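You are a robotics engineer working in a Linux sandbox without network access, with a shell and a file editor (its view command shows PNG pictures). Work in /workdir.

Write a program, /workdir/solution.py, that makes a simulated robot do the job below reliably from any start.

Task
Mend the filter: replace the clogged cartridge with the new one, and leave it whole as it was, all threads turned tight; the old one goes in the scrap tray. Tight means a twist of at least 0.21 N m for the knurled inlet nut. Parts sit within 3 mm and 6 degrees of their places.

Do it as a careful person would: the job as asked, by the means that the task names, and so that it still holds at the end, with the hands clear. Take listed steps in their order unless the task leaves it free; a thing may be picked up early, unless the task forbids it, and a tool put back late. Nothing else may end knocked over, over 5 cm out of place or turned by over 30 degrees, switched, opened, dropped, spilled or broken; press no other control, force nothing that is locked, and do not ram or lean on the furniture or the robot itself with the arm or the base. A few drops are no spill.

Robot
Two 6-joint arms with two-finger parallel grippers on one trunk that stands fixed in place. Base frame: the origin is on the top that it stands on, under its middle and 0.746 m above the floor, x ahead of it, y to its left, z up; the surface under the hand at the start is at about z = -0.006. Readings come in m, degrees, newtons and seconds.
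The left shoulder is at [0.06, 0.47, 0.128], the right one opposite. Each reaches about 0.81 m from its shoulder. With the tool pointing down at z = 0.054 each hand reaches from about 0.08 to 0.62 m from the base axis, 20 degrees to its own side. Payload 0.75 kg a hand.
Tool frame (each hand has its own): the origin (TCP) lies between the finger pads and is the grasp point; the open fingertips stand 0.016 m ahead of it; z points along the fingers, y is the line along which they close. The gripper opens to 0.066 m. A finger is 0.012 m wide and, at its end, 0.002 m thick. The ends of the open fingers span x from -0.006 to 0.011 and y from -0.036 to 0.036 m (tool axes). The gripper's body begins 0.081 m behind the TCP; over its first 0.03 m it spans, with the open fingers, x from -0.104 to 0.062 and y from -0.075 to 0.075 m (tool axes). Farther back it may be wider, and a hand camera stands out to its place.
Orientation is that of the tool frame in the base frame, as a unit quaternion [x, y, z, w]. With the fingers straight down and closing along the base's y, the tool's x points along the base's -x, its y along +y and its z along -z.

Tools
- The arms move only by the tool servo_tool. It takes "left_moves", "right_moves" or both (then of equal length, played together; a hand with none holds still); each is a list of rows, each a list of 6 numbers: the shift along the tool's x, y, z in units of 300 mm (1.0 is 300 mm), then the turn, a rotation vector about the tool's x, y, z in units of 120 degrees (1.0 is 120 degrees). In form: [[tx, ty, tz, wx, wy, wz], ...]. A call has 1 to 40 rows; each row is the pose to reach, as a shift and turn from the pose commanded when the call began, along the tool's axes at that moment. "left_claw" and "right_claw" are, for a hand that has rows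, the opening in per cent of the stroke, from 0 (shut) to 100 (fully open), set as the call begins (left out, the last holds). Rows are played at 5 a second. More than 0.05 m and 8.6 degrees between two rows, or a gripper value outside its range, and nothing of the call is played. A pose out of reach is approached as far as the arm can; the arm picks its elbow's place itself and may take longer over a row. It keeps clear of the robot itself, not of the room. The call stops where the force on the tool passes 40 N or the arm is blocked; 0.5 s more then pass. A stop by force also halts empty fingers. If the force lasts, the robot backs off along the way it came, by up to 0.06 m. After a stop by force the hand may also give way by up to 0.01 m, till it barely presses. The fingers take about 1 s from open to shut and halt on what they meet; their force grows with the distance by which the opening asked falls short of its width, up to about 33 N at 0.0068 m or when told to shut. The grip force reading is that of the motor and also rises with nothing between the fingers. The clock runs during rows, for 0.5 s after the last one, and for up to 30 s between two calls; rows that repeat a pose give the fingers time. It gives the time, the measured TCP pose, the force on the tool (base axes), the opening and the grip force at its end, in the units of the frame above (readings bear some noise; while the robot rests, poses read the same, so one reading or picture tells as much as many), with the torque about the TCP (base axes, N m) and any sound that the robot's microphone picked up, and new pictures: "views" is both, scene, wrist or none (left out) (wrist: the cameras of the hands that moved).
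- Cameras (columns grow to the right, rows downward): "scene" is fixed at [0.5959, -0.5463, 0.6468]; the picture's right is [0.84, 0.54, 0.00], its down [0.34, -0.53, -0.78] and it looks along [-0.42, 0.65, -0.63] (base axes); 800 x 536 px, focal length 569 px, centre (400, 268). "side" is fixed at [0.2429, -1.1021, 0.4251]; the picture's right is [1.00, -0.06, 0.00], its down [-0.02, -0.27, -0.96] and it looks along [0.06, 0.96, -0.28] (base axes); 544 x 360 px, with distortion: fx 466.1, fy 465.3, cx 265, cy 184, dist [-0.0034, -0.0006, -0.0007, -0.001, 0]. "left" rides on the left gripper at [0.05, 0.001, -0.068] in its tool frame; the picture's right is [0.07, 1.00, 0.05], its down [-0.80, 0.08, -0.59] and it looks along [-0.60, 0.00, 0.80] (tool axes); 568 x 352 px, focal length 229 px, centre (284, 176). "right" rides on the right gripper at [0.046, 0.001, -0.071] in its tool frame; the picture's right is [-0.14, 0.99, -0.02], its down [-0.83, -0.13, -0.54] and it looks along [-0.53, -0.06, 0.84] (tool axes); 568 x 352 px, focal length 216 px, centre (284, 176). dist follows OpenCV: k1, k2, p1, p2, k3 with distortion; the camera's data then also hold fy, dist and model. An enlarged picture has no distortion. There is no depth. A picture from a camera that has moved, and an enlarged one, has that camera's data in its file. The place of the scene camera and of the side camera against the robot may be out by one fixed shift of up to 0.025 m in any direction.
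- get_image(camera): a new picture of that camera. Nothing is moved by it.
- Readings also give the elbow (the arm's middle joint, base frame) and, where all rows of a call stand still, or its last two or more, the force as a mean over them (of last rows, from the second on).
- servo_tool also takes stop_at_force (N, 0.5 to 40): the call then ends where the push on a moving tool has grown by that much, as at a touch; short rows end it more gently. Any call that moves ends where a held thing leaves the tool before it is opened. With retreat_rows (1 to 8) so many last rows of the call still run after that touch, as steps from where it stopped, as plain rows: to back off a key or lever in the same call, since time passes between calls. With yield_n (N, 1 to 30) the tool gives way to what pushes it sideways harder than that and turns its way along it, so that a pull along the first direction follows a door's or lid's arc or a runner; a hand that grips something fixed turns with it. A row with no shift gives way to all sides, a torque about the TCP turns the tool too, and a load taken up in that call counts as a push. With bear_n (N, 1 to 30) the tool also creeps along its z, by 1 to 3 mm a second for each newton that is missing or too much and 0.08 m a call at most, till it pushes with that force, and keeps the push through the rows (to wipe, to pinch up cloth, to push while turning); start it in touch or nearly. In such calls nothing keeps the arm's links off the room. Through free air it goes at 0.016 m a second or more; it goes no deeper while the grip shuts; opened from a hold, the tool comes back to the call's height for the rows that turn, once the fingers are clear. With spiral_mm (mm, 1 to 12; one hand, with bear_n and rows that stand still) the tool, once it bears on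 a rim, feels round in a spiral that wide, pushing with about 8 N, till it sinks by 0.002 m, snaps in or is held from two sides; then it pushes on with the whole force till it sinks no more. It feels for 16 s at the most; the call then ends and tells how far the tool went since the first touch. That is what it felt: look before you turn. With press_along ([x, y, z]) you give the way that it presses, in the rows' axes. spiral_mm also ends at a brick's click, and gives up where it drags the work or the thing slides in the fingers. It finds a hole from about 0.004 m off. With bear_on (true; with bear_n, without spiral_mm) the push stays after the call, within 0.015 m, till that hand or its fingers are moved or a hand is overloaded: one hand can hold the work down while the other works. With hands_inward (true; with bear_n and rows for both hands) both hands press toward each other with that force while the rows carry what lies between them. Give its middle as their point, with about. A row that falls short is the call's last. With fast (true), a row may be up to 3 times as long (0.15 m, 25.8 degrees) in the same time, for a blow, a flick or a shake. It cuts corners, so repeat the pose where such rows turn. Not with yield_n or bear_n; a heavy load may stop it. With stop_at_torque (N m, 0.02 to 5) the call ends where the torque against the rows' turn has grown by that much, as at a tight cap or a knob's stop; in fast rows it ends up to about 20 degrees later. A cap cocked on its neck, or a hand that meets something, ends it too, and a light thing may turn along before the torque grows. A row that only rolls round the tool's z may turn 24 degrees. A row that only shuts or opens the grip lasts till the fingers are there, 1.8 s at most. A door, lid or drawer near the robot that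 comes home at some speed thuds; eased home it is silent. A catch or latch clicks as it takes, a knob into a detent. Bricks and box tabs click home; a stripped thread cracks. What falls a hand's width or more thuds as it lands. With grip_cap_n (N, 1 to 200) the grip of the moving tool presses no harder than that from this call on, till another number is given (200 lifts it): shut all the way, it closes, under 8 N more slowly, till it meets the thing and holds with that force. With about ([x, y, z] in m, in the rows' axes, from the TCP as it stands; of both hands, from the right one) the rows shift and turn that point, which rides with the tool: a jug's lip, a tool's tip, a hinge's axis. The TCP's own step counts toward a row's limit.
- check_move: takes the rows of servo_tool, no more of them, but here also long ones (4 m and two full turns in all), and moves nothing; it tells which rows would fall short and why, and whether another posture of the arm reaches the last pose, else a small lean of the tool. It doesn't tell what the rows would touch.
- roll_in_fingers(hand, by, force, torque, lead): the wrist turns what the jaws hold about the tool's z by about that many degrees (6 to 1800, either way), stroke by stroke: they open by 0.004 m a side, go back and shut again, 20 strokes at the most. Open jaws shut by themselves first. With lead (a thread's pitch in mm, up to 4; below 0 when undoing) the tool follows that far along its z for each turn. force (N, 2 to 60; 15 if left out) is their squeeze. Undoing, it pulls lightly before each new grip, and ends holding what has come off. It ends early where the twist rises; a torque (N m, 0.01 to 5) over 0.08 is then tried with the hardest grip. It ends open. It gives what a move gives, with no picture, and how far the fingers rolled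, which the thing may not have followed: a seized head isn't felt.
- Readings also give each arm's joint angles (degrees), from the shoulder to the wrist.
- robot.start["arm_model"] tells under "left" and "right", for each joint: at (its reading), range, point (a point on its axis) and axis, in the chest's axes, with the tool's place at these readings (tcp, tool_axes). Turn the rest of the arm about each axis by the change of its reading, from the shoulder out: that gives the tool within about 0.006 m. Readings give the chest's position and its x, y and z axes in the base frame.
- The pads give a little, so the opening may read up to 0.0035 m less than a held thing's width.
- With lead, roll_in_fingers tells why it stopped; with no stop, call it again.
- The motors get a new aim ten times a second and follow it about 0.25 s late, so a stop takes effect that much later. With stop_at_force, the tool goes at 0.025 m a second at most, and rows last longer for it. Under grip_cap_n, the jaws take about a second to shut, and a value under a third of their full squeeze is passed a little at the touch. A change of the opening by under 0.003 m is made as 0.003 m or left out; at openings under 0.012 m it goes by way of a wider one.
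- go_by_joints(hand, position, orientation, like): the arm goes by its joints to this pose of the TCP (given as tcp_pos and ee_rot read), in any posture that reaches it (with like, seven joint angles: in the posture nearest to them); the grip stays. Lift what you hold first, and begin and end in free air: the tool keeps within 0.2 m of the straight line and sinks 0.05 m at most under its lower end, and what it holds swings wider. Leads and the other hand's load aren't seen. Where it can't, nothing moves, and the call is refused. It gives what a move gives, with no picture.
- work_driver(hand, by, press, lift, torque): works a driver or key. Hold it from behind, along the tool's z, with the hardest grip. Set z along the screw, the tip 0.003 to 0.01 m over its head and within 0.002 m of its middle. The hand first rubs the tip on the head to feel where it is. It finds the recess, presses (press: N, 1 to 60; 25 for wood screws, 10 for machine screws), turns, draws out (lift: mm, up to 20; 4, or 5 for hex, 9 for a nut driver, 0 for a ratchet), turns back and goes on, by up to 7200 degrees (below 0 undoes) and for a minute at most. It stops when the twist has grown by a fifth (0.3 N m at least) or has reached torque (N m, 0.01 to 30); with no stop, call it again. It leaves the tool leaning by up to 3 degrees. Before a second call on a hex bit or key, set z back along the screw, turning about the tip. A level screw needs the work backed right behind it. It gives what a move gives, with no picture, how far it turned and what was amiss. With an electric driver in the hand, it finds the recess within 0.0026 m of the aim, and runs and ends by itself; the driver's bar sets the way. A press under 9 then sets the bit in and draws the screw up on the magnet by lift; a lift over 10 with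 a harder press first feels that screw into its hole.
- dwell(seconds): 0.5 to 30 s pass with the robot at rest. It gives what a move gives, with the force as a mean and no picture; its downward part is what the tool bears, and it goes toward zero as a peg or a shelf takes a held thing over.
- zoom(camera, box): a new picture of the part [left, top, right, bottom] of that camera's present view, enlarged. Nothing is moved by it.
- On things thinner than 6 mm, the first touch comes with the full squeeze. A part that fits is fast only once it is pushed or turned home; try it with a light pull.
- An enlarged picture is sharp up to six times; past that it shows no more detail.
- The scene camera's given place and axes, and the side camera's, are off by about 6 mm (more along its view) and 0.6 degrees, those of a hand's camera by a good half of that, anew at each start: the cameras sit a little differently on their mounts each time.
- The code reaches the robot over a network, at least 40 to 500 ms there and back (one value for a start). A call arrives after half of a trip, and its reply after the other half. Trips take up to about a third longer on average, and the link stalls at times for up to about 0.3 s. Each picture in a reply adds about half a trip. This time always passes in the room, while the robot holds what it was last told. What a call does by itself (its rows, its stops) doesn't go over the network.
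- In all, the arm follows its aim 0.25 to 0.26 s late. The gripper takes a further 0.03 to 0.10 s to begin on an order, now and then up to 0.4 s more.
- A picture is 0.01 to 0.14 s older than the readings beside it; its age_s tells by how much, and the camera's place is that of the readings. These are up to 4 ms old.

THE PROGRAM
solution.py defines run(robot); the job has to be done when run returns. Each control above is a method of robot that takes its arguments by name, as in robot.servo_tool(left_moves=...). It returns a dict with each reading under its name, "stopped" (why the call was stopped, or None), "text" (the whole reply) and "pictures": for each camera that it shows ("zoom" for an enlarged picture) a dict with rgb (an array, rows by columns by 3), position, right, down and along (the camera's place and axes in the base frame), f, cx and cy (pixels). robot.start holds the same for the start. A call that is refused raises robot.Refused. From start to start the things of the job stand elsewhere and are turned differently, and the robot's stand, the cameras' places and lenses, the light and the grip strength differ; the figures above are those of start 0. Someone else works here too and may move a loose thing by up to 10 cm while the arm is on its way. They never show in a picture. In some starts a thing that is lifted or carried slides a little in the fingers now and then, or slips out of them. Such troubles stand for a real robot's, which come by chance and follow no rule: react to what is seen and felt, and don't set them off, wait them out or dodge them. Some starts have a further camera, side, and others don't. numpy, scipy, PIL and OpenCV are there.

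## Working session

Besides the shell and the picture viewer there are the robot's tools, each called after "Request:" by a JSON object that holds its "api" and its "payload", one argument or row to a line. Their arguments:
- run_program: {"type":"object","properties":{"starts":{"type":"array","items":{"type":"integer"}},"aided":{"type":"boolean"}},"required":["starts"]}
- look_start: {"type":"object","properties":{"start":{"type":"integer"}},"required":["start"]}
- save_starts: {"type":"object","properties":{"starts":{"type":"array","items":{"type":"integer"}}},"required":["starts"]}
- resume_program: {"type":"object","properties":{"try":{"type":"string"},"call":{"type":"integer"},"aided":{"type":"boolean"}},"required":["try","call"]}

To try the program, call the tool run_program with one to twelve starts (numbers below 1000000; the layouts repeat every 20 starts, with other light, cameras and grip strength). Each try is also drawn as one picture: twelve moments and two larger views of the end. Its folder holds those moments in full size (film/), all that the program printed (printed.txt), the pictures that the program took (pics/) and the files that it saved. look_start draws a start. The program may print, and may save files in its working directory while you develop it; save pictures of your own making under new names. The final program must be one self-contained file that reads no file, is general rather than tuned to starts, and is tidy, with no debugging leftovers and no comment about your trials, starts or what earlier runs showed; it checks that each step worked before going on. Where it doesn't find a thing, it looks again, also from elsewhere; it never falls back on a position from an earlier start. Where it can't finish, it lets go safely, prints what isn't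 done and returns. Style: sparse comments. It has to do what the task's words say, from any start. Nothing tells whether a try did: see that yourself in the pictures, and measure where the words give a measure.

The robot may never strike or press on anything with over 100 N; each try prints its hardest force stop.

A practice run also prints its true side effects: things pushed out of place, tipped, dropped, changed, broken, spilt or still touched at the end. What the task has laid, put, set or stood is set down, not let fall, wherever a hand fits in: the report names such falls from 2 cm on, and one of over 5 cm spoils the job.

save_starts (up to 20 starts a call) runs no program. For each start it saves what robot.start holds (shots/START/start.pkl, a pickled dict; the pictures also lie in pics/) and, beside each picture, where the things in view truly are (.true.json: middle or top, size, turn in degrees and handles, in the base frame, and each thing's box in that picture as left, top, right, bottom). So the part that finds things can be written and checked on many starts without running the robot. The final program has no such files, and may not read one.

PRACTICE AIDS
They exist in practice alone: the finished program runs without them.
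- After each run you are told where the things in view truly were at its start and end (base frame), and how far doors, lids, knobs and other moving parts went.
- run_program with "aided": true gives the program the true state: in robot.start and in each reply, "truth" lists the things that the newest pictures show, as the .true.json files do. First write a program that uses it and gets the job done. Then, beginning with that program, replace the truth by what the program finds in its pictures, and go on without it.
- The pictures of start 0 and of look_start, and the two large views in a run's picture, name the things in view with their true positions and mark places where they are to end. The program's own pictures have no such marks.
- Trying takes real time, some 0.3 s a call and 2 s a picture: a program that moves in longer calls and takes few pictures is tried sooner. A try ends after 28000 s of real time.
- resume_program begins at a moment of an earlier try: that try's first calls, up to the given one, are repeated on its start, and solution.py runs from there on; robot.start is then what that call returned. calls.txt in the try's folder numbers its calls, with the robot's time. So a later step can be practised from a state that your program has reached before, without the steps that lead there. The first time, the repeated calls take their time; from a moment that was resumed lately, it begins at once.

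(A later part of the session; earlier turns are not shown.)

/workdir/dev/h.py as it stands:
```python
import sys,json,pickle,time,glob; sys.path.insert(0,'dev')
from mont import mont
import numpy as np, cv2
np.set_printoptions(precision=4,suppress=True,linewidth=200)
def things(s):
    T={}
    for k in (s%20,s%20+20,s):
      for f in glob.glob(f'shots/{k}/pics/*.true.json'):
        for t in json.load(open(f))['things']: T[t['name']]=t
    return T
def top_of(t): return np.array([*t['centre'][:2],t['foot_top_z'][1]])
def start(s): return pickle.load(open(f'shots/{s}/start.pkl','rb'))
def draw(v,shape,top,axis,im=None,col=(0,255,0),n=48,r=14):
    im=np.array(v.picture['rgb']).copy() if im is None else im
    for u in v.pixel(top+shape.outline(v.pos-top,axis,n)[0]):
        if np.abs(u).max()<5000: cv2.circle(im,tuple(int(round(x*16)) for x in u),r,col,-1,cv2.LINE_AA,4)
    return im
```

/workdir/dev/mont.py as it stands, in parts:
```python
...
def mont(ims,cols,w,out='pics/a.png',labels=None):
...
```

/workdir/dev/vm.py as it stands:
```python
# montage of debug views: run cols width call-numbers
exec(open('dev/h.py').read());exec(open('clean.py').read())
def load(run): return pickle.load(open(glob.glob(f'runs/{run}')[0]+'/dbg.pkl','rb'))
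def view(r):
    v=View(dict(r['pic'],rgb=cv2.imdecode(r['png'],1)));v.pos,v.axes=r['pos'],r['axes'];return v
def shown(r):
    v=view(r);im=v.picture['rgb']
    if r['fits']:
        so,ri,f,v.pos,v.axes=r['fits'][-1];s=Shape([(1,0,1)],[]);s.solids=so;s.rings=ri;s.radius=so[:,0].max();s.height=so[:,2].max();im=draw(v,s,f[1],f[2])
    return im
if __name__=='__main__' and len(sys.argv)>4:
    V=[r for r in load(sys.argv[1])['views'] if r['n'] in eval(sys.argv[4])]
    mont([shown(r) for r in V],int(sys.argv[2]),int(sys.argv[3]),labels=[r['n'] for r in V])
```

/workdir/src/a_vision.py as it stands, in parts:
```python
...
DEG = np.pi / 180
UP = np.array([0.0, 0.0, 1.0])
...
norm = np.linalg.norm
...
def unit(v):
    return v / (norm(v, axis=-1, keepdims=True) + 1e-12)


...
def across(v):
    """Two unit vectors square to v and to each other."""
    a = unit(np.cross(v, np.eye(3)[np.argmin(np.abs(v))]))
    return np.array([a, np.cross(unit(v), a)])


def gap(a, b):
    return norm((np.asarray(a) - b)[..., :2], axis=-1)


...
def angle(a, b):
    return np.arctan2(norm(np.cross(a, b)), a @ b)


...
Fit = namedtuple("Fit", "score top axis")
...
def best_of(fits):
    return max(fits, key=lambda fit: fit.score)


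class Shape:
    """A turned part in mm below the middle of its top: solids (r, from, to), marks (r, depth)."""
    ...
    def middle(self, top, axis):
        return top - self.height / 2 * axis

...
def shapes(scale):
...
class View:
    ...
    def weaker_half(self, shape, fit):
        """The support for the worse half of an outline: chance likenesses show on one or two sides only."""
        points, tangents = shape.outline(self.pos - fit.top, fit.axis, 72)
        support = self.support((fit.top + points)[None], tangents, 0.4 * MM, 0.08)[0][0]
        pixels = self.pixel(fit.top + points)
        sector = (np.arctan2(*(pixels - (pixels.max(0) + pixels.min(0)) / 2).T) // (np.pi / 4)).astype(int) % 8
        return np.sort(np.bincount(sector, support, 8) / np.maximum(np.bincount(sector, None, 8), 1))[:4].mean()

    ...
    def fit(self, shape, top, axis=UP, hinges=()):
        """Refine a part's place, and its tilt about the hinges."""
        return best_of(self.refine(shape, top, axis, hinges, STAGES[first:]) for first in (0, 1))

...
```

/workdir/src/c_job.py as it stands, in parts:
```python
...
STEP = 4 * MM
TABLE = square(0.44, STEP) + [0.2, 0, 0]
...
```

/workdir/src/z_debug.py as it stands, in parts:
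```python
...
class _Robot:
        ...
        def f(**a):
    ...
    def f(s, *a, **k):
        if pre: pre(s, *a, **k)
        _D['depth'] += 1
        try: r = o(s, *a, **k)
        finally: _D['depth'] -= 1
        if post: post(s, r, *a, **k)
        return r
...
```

```bash
cd /workdir && awk '/\[205 /{f=1} f' runs/015_start8/printed.txt | cut -c1-190 | head -22;  python3 dev/vm.py 015_start8 4 330 '(184,197,208,209,211,212,213,215)'
```

```text
[205   369]    locate left r22 score 0.82 [158.9 -27.   21.1] d [0.8 3.3 1.5] tilt [-0.7  0.9]
[205   369]    colour clogged rg 0.27 rb 0.62 lum -0.33
[209   383]    locate right r22 score 0.60 [ 533.  -192.4   24.1] d [ 7.8 15.3  1.5] tilt [10.5 -3.9]
[209   383]    colour new rg 0.02 rb 0.05 lum -0.26
[209   383]  CALIBRATE right cartridge [262.9  66.6  66.8]
[211   387]   locate right r22 score 0.62 [262.3  68.8  77.2] d [-0.6  2.1 10.4] tilt [ 1.7 -1.2]
[213   390]   locate right r22 score 0.65 [266.3  66.3  71.6] d [ 3.5 -0.3  4.2] tilt [ 0.3 -2.2]
[215   392]   locate right r22 score 0.65 [263.2  63.9  72. ] d [-0.1 -2.8  4.2] tilt [-0.2 -1.5]
[217   396]   locate right r22 score 0.63 [265.8  65.   69.9] d [ 2.1 -0.5  1.5] tilt [ 0.4 -0.3]
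[219   400]   locate right r22 score 0.62 [262.2  61.5  71.1] d [-2.6 -3.7  2.5] tilt [ 0.2 -0.7]
[221   403]   locate right r22 score 0.59 [264.1  63.9  73.3] d [-1.8 -3.   4.7] tilt [-0.5 -0.8]
[223   406]   locate right r22 score 0.61 [261.6  65.   72.6] d [-4.6 -1.2  3.8] tilt [-2.5 -0.5]
[225   409]   locate right r22 score 0.61 [264.3  64.1  73.1] d [-2.3 -1.6  4.5] tilt [-1.1 -1.3]
[225   409]   solve 8 [266.8  65.4  68.6] k 1.0331 [ 0.1 -0.  -0.2 -1.6  1.4 -4.6] [-2.1 -0.5  3.7] res [0.2 0.1 0.3 0.5 0.1 0.1 0.2 0.3]
[227   411]   locate right r22 score 0.62 [264.9  65.6  72.2] d [-1.8  0.2  3.6] tilt [-1.1 -0.6]
[227   411]   solve 9 [267.1  65.6  68.4] k 1.0332 [ 0.1 -0.  -0.1 -1.7  1.3 -4.5] [-2.4 -0.6  3.7] res [0.2 0.1 0.3 0.5 0.1 0.1 0.2 0.3 0.1]
[227   411]  spot [160.  -28.   19.4] bare 0.063
[227   411]  plan right [ 524.9 -207.9   20.1] q [ 29.7 -27.7  37.8  -0.7  89.2  -0.3] lean 9
[229   415]   locate right r22 score 0.10 [ 522.1 -192.    26.5] d [-3.1 15.6  3.9] tilt [3.2 5.8]
[229   415]  sight new cartridge False [ 525.2 -207.6   22.6] TRUE err [ 241.2 -360.6   -0.4] tilt 5
the new cartridge is not where it was
[229   415] STEP new cartridge aside
```

View /workdir/pics/a.png

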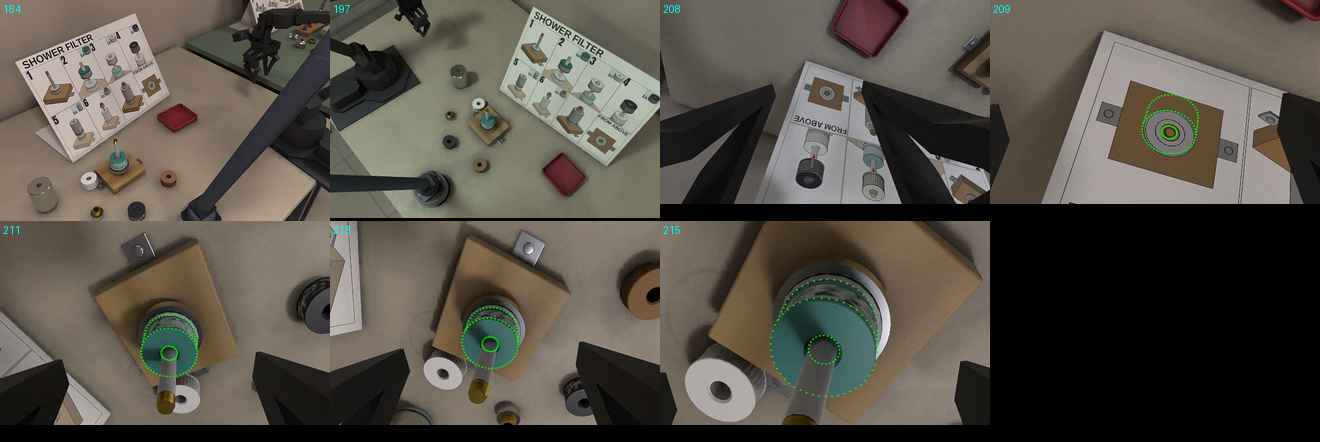

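```bash
cd /workdir && cat > dev/bm.py <<'E'
exec(open('dev/vm.py').read().split("if __name__")[0])
ims=[]
def dt(m): return cv2.distanceTransform(np.uint8(m),cv2.DIST_L2,5)*STEP
P=lambda p:tuple(int(x) for x in (np.array(p[:2])-TABLE[0,0,:2])/STEP*2)
runs=sorted(glob.glob(f'runs/{sys.argv[1]}_*'),key=lambda x:int(x.split('start')[1]))
for r in runs:
    s=int(r.split('start')[1]);D=load(r[5:]);b=D['bare'];T=things(s)
    inside=dt(dt(b<.035)<.115)-.08
    im=np.dstack([np.clip(b/.08,0,1)*255]*3);im[inside<-.025]=im[inside<-.025]*.6+[100,0,0];im[inside>.12]*=[.6,1,.6]
    im=cv2.resize(im.astype(np.uint8),None,fx=2,fy=2)
    for n,t in T.items():
        if 'centre' in t:
            cv2.polylines(im,[np.int32([P(p) for p in cv2.boxPoints((tuple(t['centre'][:2]),tuple(t['size'][:2]),t['yaw']))])],True,(0,200,255),2)
    ims.append(im)
mont(ims,4,320,labels=[r[5:] for r in runs])
E
python3 dev/bm.py 015
```

```text
(no output)
```

View /workdir/pics/a.png

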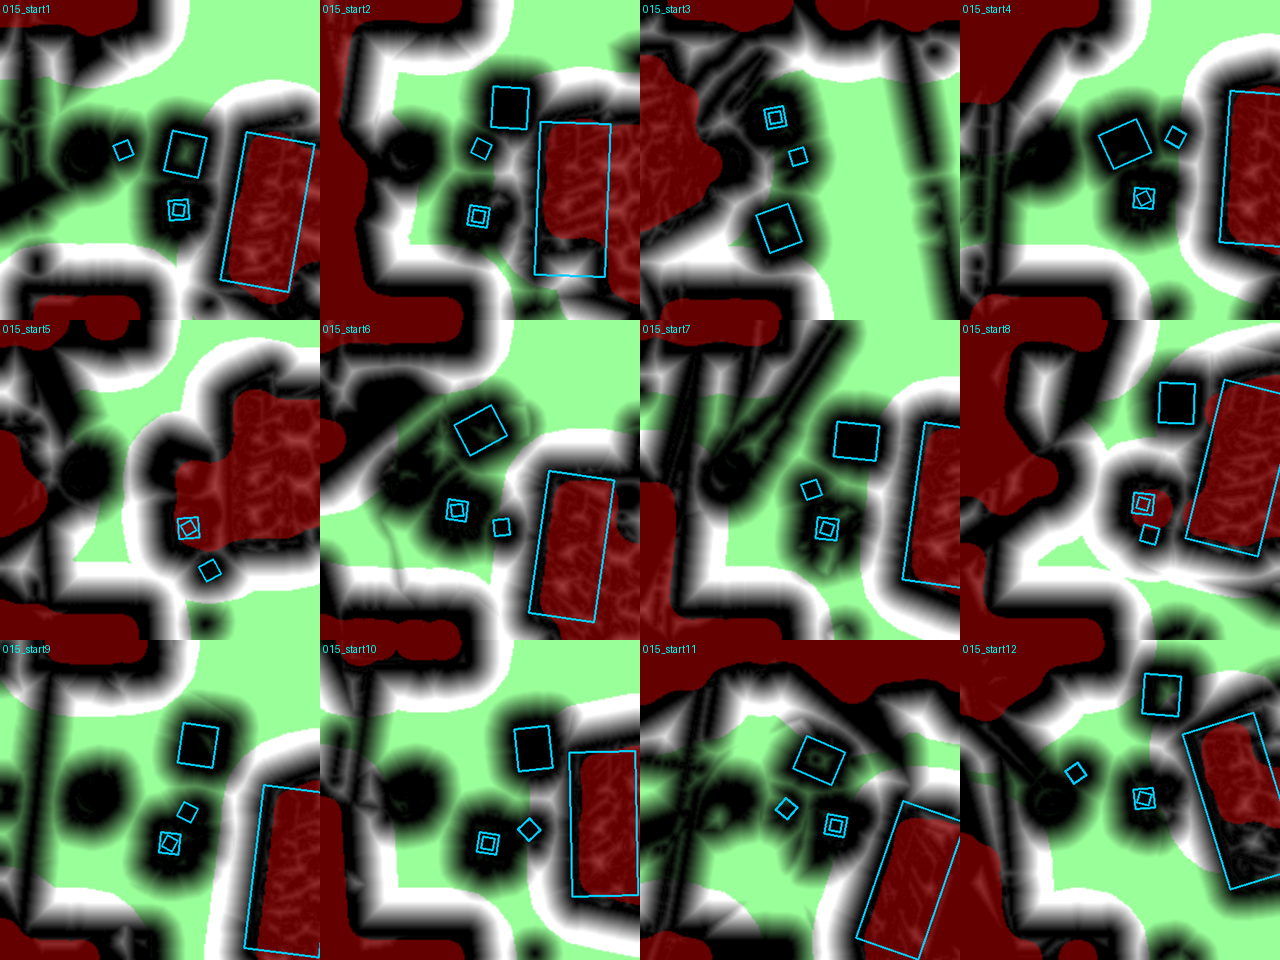

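```bash
cd /workdir && grep -H "sight .*cartridge True.*tilt 1[0-9][0-9]" runs/015*/printed.txt | cut -c1-130 | head -3; cat > /tmp/t.py <<'E'
exec(open('dev/vm.py').read())
ims=[];L=[]
for s in (6,3):
    D=load(f'015_start{s}');seen=set()
    for r in D['views']:
        for nm in ('clogged cartridge','carbon cartridge'):
            t=r['truth'].get(nm)
            if t and r['held']==nm and (nm,t['tilt']>90) not in seen:
                seen.add((nm,t['tilt']>90));im=view(r).picture['rgb'];h,w=im.shape[:2];ims.append(np.ascontiguousarray(im[:,w//2-h//2:w//2+h//2]));L.append(f"{s} {r['n']} tilt {t['tilt']}")
mont(ims,4,330,labels=L)
E
python3 /tmp/t.py
```

```text
runs/015_start6/printed.txt:[201   348]  sight clogged cartridge True [179.4 262.8  17.5] TRUE err [-7.6  4.8  3.5] tilt 180
runs/015_start6/printed.txt:[217   376]  sight clogged cartridge True [-157.1   19.8   20.3] TRUE err [-1.1 -2.2  6.3] tilt 180
```

View /workdir/pics/a.png

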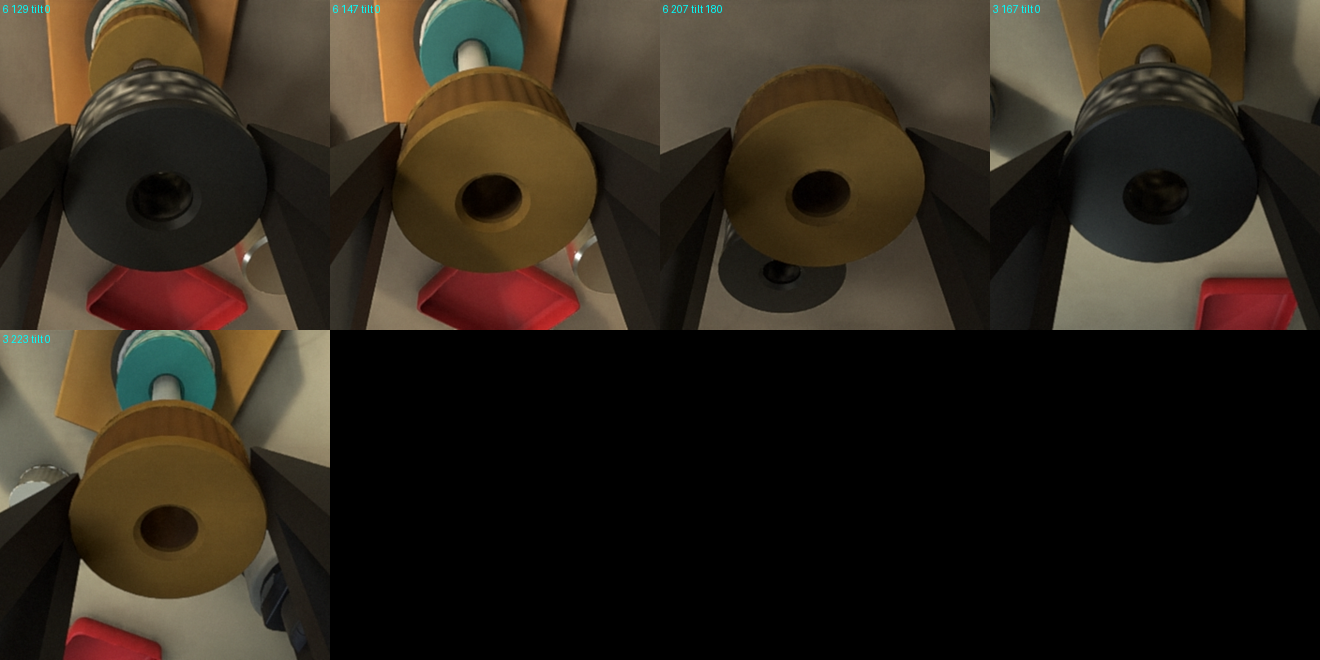

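```bash
cd /workdir && cat > dev/wh.py <<'E'
exec(open('dev/vm.py').read().split("if __name__")[0])
import collections
R=collections.defaultdict(list)
for run in glob.glob(f'runs/{sys.argv[1]}_*'):
    for r in load(run[5:])['views']:
        if not r['fits'] or r['held'] not in (None,'None') or r['n']<33: continue
        v=view(r);so,ri,f,v.pos,v.axes=r['fits'][-1];s=Shape([(1,0,1)],[]);s.solids=so;s.rings=ri;s.radius=so[:,0].max();s.height=so[:,2].max();f=Fit(*f)
        if f.score<.38 or s.height>.095: continue
        kind='shell' if s.height>.05 else 'nut' if s.radius<.018 else 'cartridge'
        m=s.middle(f.top,f.axis);ray=unit(m-v.pos)
        hit=[n for n,t in r['truth'].items() if kind in n and norm(np.cross(t['centre']-v.pos,ray))<.025]
        far='fixed' if r['cam'] in('scene','side') else 'high' if norm(m-v.pos)>.22 else 'near'
        R[far,hit[0] if hit else 'FAKE '+kind].append((round(float(f.score),2),round(v.weaker_half(s,f),2),run[9:],r['n']))
for k in sorted(R):
    a=np.array([x[:2] for x in R[k]]);print(k,len(a),'score',np.percentile(a[:,0],[0,10,50,100]).round(2),'half',np.percentile(a[:,1],[0,10,50,90,100]).round(2),(max if 'FAKE' in k[1] else min)(R[k],key=lambda x:x[1])[2:])
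E
python3 dev/wh.py 015
```

```text
('fixed', 'FAKE cartridge') 13 score [0.38 0.39 0.52 0.64] half [0.14 0.26 0.3  0.45 0.47] ('start5', 201)
('fixed', 'FAKE shell') 8 score [0.38 0.39 0.44 0.54] half [0.17 0.2  0.26 0.37 0.38] ('start7', 253)
('fixed', 'carbon cartridge') 9 score [0.51 0.51 0.66 0.82] half [0.36 0.39 0.56 0.72 0.76] ('start8', 241)
('fixed', 'clogged cartridge') 11 score [0.51 0.52 0.81 0.86] half [0.37 0.38 0.8  0.83 0.83] ('start8', 191)
('fixed', 'filter shell') 2 score [0.51 0.52 0.54 0.58] half [0.18 0.21 0.33 0.45 0.48] ('start4', 472)
('fixed', 'knurled inlet nut') 1 score [0.59 0.59 0.59 0.59] half [0.36 0.36 0.36 0.36 0.36] ('start4', 121)
('fixed', 'mineral cartridge') 10 score [0.39 0.4  0.64 0.69] half [0.18 0.24 0.5  0.54 0.58] ('start8', 239)
('fixed', 'new cartridge') 20 score [0.51 0.68 0.78 0.83] half [0.17 0.51 0.7  0.76 0.77] ('start9', 37)
('high', 'FAKE cartridge') 26 score [0.4  0.42 0.5  0.65] half [-0.01  0.    0.17  0.37  0.44] ('start5', 246)
('high', 'FAKE shell') 2 score [0.5  0.52 0.58 0.66] half [0.42 0.44 0.5  0.56 0.58] ('start4', 414)
('high', 'carbon cartridge') 11 score [0.38 0.39 0.79 0.84] half [0.26 0.29 0.71 0.79 0.8 ] ('start5', 291)
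('high', 'clogged cartridge') 12 score [0.42 0.47 0.78 0.83] half [0.17 0.26 0.74 0.79 0.81] ('start5', 292)
('high', 'filter shell') 4 score [0.44 0.44 0.53 0.62] half [0.26 0.27 0.42 0.56 0.56] ('start4', 265)
('high', 'knurled inlet nut') 1 score [0.7 0.7 0.7 0.7] half [0.52 0.52 0.52 0.52 0.52] ('start4', 127)
('high', 'mineral cartridge') 7 score [0.59 0.59 0.62 0.66] half [0.42 0.43 0.49 0.53 0.53] ('start12', 188)
('high', 'new cartridge') 19 score [0.42 0.58 0.78 0.83] half [0.29 0.37 0.71 0.76 0.77] ('start5', 230)
('near', 'FAKE shell') 3 score [0.57 0.57 0.59 0.82] half [0.52 0.52 0.53 0.72 0.77] ('start4', 416)
('near', 'carbon cartridge') 21 score [0.7  0.72 0.73 0.8 ] half [0.64 0.64 0.66 0.72 0.75] ('start12', 167)
('near', 'clogged cartridge') 29 score [0.77 0.8  0.83 0.86] half [0.73 0.77 0.8  0.83 0.84] ('start12', 206)
('near', 'filter shell') 47 score [0.42 0.54 0.66 0.72] half [0.23 0.48 0.6  0.64 0.66] ('start4', 269)
('near', 'knurled inlet nut') 62 score [0.57 0.61 0.69 0.78] half [0.44 0.47 0.55 0.67 0.69] ('start1', 45)
('near', 'mineral cartridge') 131 score [0.55 0.6  0.63 0.69] half [0.34 0.43 0.51 0.6  0.64] ('start9', 170)
('near', 'new cartridge') 9 score [0.75 0.75 0.81 0.83] half [0.61 0.62 0.77 0.79 0.81] ('start1', 181)
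```

```bash
cd /workdir && awk '/\[281 /{f=1} f' runs/015_start4/printed.txt | grep -v "locate\|colour\|settle\|feel\|roll\|solve" | cut -c1-150 | head -52;  python3 dev/vm.py 015_start4 5 260 '(265,269,275,281,283,285,287,289,291,414,416,418,420,422,424)'
```

```text
[281   519]   grip shell 0.38 [-47.9   1.  -16.1] [-44.2  -0. ] w 0.0542 top-foot [  1.   -0.5 232. ] TRUE err [-8.7 -5.   0.2] tilt 1
the shell sits askew in the fingers
[281   519] STEP shell filter
[281   519]  spot [260.  248.   77.8] bare 0.06
[281   519]  SET_DOWN left [260.  248.   77.8]
[284   532]   grip shell 0.24 [-47.9   1.  -16.1] [-44.2  -0. ] w 0.0542 top-foot [  0.1 150.8  97. ] TRUE err [-5.6 -5.7 -0.8] tilt 2
[288   540]  plan left [264.2 251.8  57.2] q [-46.9 -80.  115.   -0.   54.9   3.1] lean 0
[290   546]  sight shell True [264.5 251.9  77.1] TRUE err [-5.5 -5.1  0.1] tilt 0
[296   556]  grip shell 0.57 [ -1.6   0.5 -21.6] [0.1 0. ] w 0.0548 top-foot [  1.9 150.8 101. ] TRUE err [-4.8 -5.7  0.2] tilt 1
[296   556]  THREAD_ON left
[297   560]     ! ['heard: thud', 'stopped in row 12 (left hand): the held thing left the tool; the commanded pose is now the measured one']
the shell slipped out of the fingers
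[297   560] STEP shell filter
[297   560]  RECOVER shell
[299   564]   SEARCH shell
[309   582]  plan left [ 40.5 315.6  69.9] q [-100.7 -106.7  137.2    3.1   63.9   -2.2] lean 5
[311   585]  sight shell True [ 38.7 309.4  79.3] 
[311   585]  plan left [ 38.7 309.4  59.3] q [ -97.6 -107.3  139.8   -0.    57.5    2.4] lean 0
[313   587]  sight shell True [ 38.7 308.8  79.5] 
[321   599]  grip shell 0.47 [ -0.8  -1.4 -17.4] [0.2 0. ] w 0.056 top-foot [-224.3  206.4   99.4] TRUE err [-6.  -3.2 -1.4] tilt 180
[321   599]  THREAD_ON left
[323   606]   grip shell 0.43 [  4.6  -0.7 -11.5] [3.2 0. ] w 0.055 top-foot [  2.1   5.6 221.9] TRUE err [ -9.6   9.1 -24.8] tilt 134
[325   609]   grip shell 0.55 [ 11.8   1.9 -11.6] [3.2 0. ] w 0.055 top-foot [ -0.4   7.9 234.5] TRUE err [-17.1  13.4 -24.3] tilt 137
[327   613]   grip shell 0.56 [ 11.6   2.2 -12. ] [3.2 0. ] w 0.055 top-foot [ -1.7  -0.9 232.6] TRUE err [-28.4 -14.4 -23.1] tilt 137
[334   626]   grip shell 0.49 [11.1  1.4 -9.7] [ 7. -0.] w 0.055 top-foot [  8.7   3.6 180.2] TRUE err [-27.  -16.  -25.5] tilt 136
the shell caught on its way down
[336   631]   grip shell 0.55 [11.2  1.3 -8.6] [ 7. -0.] w 0.0548 top-foot [  6.7   1.4 239.9] TRUE err [-28.  -15.2 -26.9] tilt 136
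[338   633]   grip shell 0.58 [11.3  1.1 -9.5] [ 7. -0.] w 0.0548 top-foot [ -1.1  -1.2 241.2] TRUE err [-26.8 -10.8 -24.6] tilt 141
[345   646]   grip shell 0.54 [11.4  1.1 -9. ] [ 7. -0.] w 0.0548 top-foot [  6.2   3.5 183.6] TRUE err [-27.5 -12.1 -26.2] tilt 137
the shell caught on its way down
[347   650]   grip shell 0.55 [11.6  1.2 -8.6] [ 9.6 -0. ] w 0.0548 top-foot [  3.3   1.4 241.1] TRUE err [-28.4 -11.1 -26.7] tilt 137
[349   652]   grip shell 0.53 [11.9  1.1 -8.6] [ 9.6 -0. ] w 0.0548 top-foot [ -1.   -1.5 240.3] TRUE err [-25.7 -14.  -24.5] tilt 140
[355   662]   grip shell 0.62 [18.4  0.9 -4.6] [45.1 -0. ] w 0.0548 top-foot [ -6.5  -1.3 190.5] TRUE err [-31.1 -17.8 -27.3] tilt 140
the shell caught on its way down
[357   666]   grip shell 0.61 [18.2  1.  -4.7] [45.1 -0. ] w 0.0548 top-foot [ -7.2  -2.8 240.9] TRUE err [-30.9 -18.4 -27.8] tilt 140
[359   670]   grip shell 0.58 [18.2  1.1 -4.8] [45.1 -0. ] w 0.0548 top-foot [  0.2  -1.2 239.4] TRUE err [-10.5  -5.7  -5.4] tilt 177
the shell sits askew in the fingers
[359   670] STEP shell filter
[359   670]  spot [260.  248.   77.8] bare 0.06
[359   670]  SET_DOWN left [260.  248.   77.8]
[361   677]   grip shell 0.56 [18.5  0.6 -4.6] [45.1 -0. ] w 0.0548 top-foot [  1.2 142.4 106.9] TRUE err [-6.5 -4.1 -5.8] tilt 177
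[365   685]  plan left [258.8 247.5  54.3] q [-48.2 -79.7 115.4  -0.   54.3   1.8] lean 0
[367   689]  sight shell True [257.9 246.5  72.6] TRUE err [-5.1 -5.5 -4.4] tilt 180
[373   698]  grip shell 0.50 [ -2.5  -0.4 -21.5] [-0.1  0. ] w 0.0548 top-foot [ -1.3 143.8  98.4] TRUE err [-4.9 -6.7 -2.3] tilt 180
[373   698]  THREAD_ON left
[375   704]   grip shell 0.45 [ -2.7  -0.6 -21.5] [-0.1 -0. ] w 0.0548 top-foot [  2.   -2.4 233.1] TRUE err [-7.7 -6.9 -2.7] tilt 180
[382   715]   grip shell 0.53 [ -0.9  -0.3 -22.1] [-0.1 -0. ] w 0.0548 top-foot [ -1.4   1.9 207. ] TRUE err [-8.1 -5.7 -3.8] tilt 178
the shell caught on its way down
[384   718]   grip shell 0.46 [ -0.1  -0.4 -21.5] [ 3.3 -0. ] w 0.0548 top-foot [ -1.5   2.5 240. ] TRUE err [-9.2 -5.1 -5.8] tilt 176
[386   720]   grip shell 0.54 [  3.   -1.  -15.9] [30.9  0. ] w 0.0548 top-foot [ -0.6   3.6 234.7] TRUE err [-11.2  -4.9  -9.1] tilt 179
[388   724]   grip shell 0.54 [  3.2  -1.  -16.7] [30.9 -0. ] w 0.0548 top-foot [  0.7   1.5 237.2] TRUE err [-16.  -18.  -24.6] tilt 151
the shell sits askew in the fingers
```

View /workdir/pics/a.png

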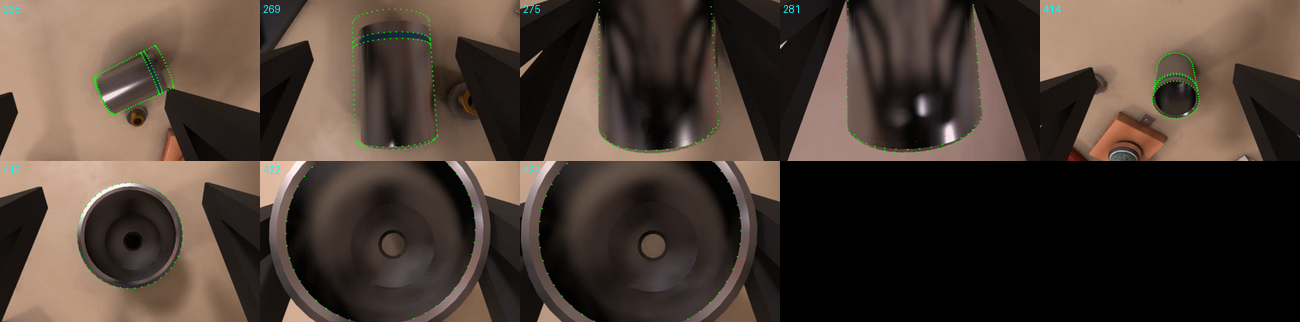

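```bash
cd /workdir && cat > /tmp/t.py <<'E'
exec(open('dev/vm.py').read())
np.set_printoptions(precision=1)
for s in range(1,13):
    C=load(f'015_start{s}')['calls'];o=[]
    for (n0,_,_,r0),(n,sd,a,r) in zip(C,C[1:]):
        m=np.array(a[sd+'_moves'])
        if 60<n<135 and len(m)==4 and r[sd+'_gripper_width']<.035 and m[-1,2]<-.02 and 'stop_at_force' not in a:
            o.append(f"{(r[sd+'_tcp_pos'][2]-r0[sd+'_tcp_pos'][2])*1e3:.1f}/{r[sd+'_contact_force'][2]:.0f}");g=r[sd+'_grip_force'];re=gap(r[sd+'_tcp_pos'],np.array([.06,.47*(1 if sd=='left' else -1),0]))
    print(s,f'reach {re:.2f} grip {g}',*o)
E
python3 /tmp/t.py; cat > dev/gr.py <<'E'
exec(open('dev/vm.py').read().split("if __name__")[0])
import collections
R=collections.defaultdict(list)
for run in ('015_start1','015_start9','015_start12','015_start7','015_start3'):
    k=0
    for r in load(run)['views']:
        if r['held'] in (None,'None') or not r['fits']: continue
        t=[t for n,t in r['truth'].items() if r['held'] in n]
        if not t: continue
        t=t[0];tcp,A=r['tool'];lean=angle(A[:,2],-UP)/DEG;k+=1
        if lean>1.5 or (t['tilt']<3 and k%4 and r['held']=='nut'): continue
        v=view(r);so,ri,f,v.pos,v.axes=r['fits'][-1];kind=r['held'].split()[-1];s=shapes(r['scale'])[kind]
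        a=v.fit(s,f[1],-A[:,2]);b=v.fit(s,f[1],-A[:,2],[A[:,1]])
        R[kind,min(t['tilt'],8)//2*2].append((b.score-a.score,np.arcsin((b.axis@A)[0])/DEG))
for k in sorted(R): a=np.array(R[k]);print(k,len(a),'gain',np.percentile(a[:,0],[0,25,50,90,100]).round(3),'pitch',np.percentile(a[:,1],[0,25,50,90,100]).round(1))
E
python3 dev/gr.py
```

```text
1 reach 0.39 grip 33.2 0.7/-22 2.4/-20 2.3/-21 2.9/-20 1.9/-22 1.6/-19 6.0/-4
2 reach 0.34 grip 33.2 0.3/-22 1.8/-23 1.9/-22 4.6/-4
3 reach 0.36 grip 32.8 2.2/-22 1.9/-23 1.7/-22 0.1/-19 0.1/-13 5.6/-4
4 reach 0.42 grip 33.2 1.1/-25 1.3/-23 0.7/-25 0.5/-19 4.3/-4
5 reach 0.41 grip 33.0 0.1/-14 2.1/-22 1.7/-22 0.4/-23 5.5/-4
6 reach 0.40 grip 32.7 1.6/-19 0.7/-22 6.3/-4
7 reach 0.40 grip 31.9 0.3/-23 1.6/-23 7.1/-5
8 reach 0.45 grip 33.2 0.1/-20 1.4/-23 0.7/-19 3.3/-23 2.4/-22 9.2/-4
9 reach 0.38 grip 33.1 3.0/-20 1.6/-22 2.0/-23 1.4/-22 0.9/-22 5.6/-5
10 reach 0.38 grip 32.7 2.7/-21 3.2/-22 6.5/-4
11 reach 0.47 grip 33.4 0.1/-17 0.0/-15 4.5/-4
12 reach 0.51 grip 32.1 0.3/-18 0.2/-8 0.6/-17 5.9/-3
('cartridge', 0) 51 gain [-0.021  0.001  0.012  0.036  0.068] pitch [-1.7 -0.6  0.4  2.   2.7]
('cartridge', 2) 1 gain [0.012 0.012 0.012 0.012 0.012] pitch [-2.8 -2.8 -2.8 -2.8 -2.8]
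('nut', 0) 67 gain [-0.029 -0.002 -0.001  0.008  0.037] pitch [-1.  -0.3 -0.1  1.6  5.2]
('nut', 2) 2 gain [0.056 0.058 0.06  0.063 0.064] pitch [3.4 3.8 4.2 4.8 5. ]
('nut', 4) 3 gain [-0.001  0.001  0.003  0.142  0.176] pitch [-6.6 -3.7 -0.7  5.3  6.8]
('nut', 6) 8 gain [-0.003  0.01   0.16   0.183  0.185] pitch [-1.1 -0.9  6.6  7.8  8.4]
('nut', 8) 2 gain [0.124 0.132 0.14  0.154 0.157] pitch [-6.7 -6.6 -6.4 -6.2 -6.2]
('shell', 0) 20 gain [-0.     0.     0.008  0.033  0.07 ] pitch [-1.1 -0.   0.1  0.6  0.7]
```

```bash
cd /workdir && cat > /tmp/t.py <<'E'
exec(open('dev/vm.py').read())
ims=[]
for r in load('015_start4')['views']:
    if r['n'] in (144,157,239,290,309,311,313,367,414,416):
        v=view(r);so,ri,f,v.pos,v.axes=r['fits'][-1];o=[]
        for extra in ([],[(23.3,81)],[(23.5,81),(25.7,81)]):
            s=Shape([(27.5, 2, 81)], [(25.4, 0), (6, 0), (27.5, 63), (27.5, 67)]+extra, r['scale'])
            a=v.fit(s,f[1],f[2],across(f[2]));b=v.fit(s,f[1]-s.height*f[2],-f[2],across(f[2]));o.append(f'{a.score:.2f}/{b.score:.2f}')
        print(r['n'],r['truth'].get('filter shell',{}).get('tilt'),f[2].round(1),o);c=best_of([a,b]);ims.append(draw(v,s,c.top,c.axis))
mont(ims,5,260)
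E
python3 /tmp/t.py
```

```text
144 0 [0. 0. 1.] ['0.68/0.65', '0.68/0.44', '0.68/0.42']
157 0 [0. 0. 1.] ['0.63/0.59', '0.63/0.40', '0.63/0.39']
239 0 [0. 0. 1.] ['0.64/0.58', '0.64/0.39', '0.64/0.40']
290 0 [0. 0. 1.] ['0.64/0.58', '0.64/0.41', '0.64/0.41']
309 None [-0.1 -0.1  1. ] ['0.50/0.64', '0.50/0.57', '0.50/0.57']
311 None [0. 0. 1.] ['0.57/0.72', '0.57/0.66', '0.57/0.66']
313 None [0. 0. 1.] ['0.58/0.72', '0.58/0.65', '0.58/0.66']
367 180 [0. 0. 1.] ['0.48/0.64', '0.48/0.64', '0.48/0.66']
414 None [-0.  0. -1.] ['0.66/0.52', '0.60/0.52', '0.61/0.52']
416 None [-0.  0. -1.] ['0.82/0.66', '0.81/0.66', '0.80/0.66']
```

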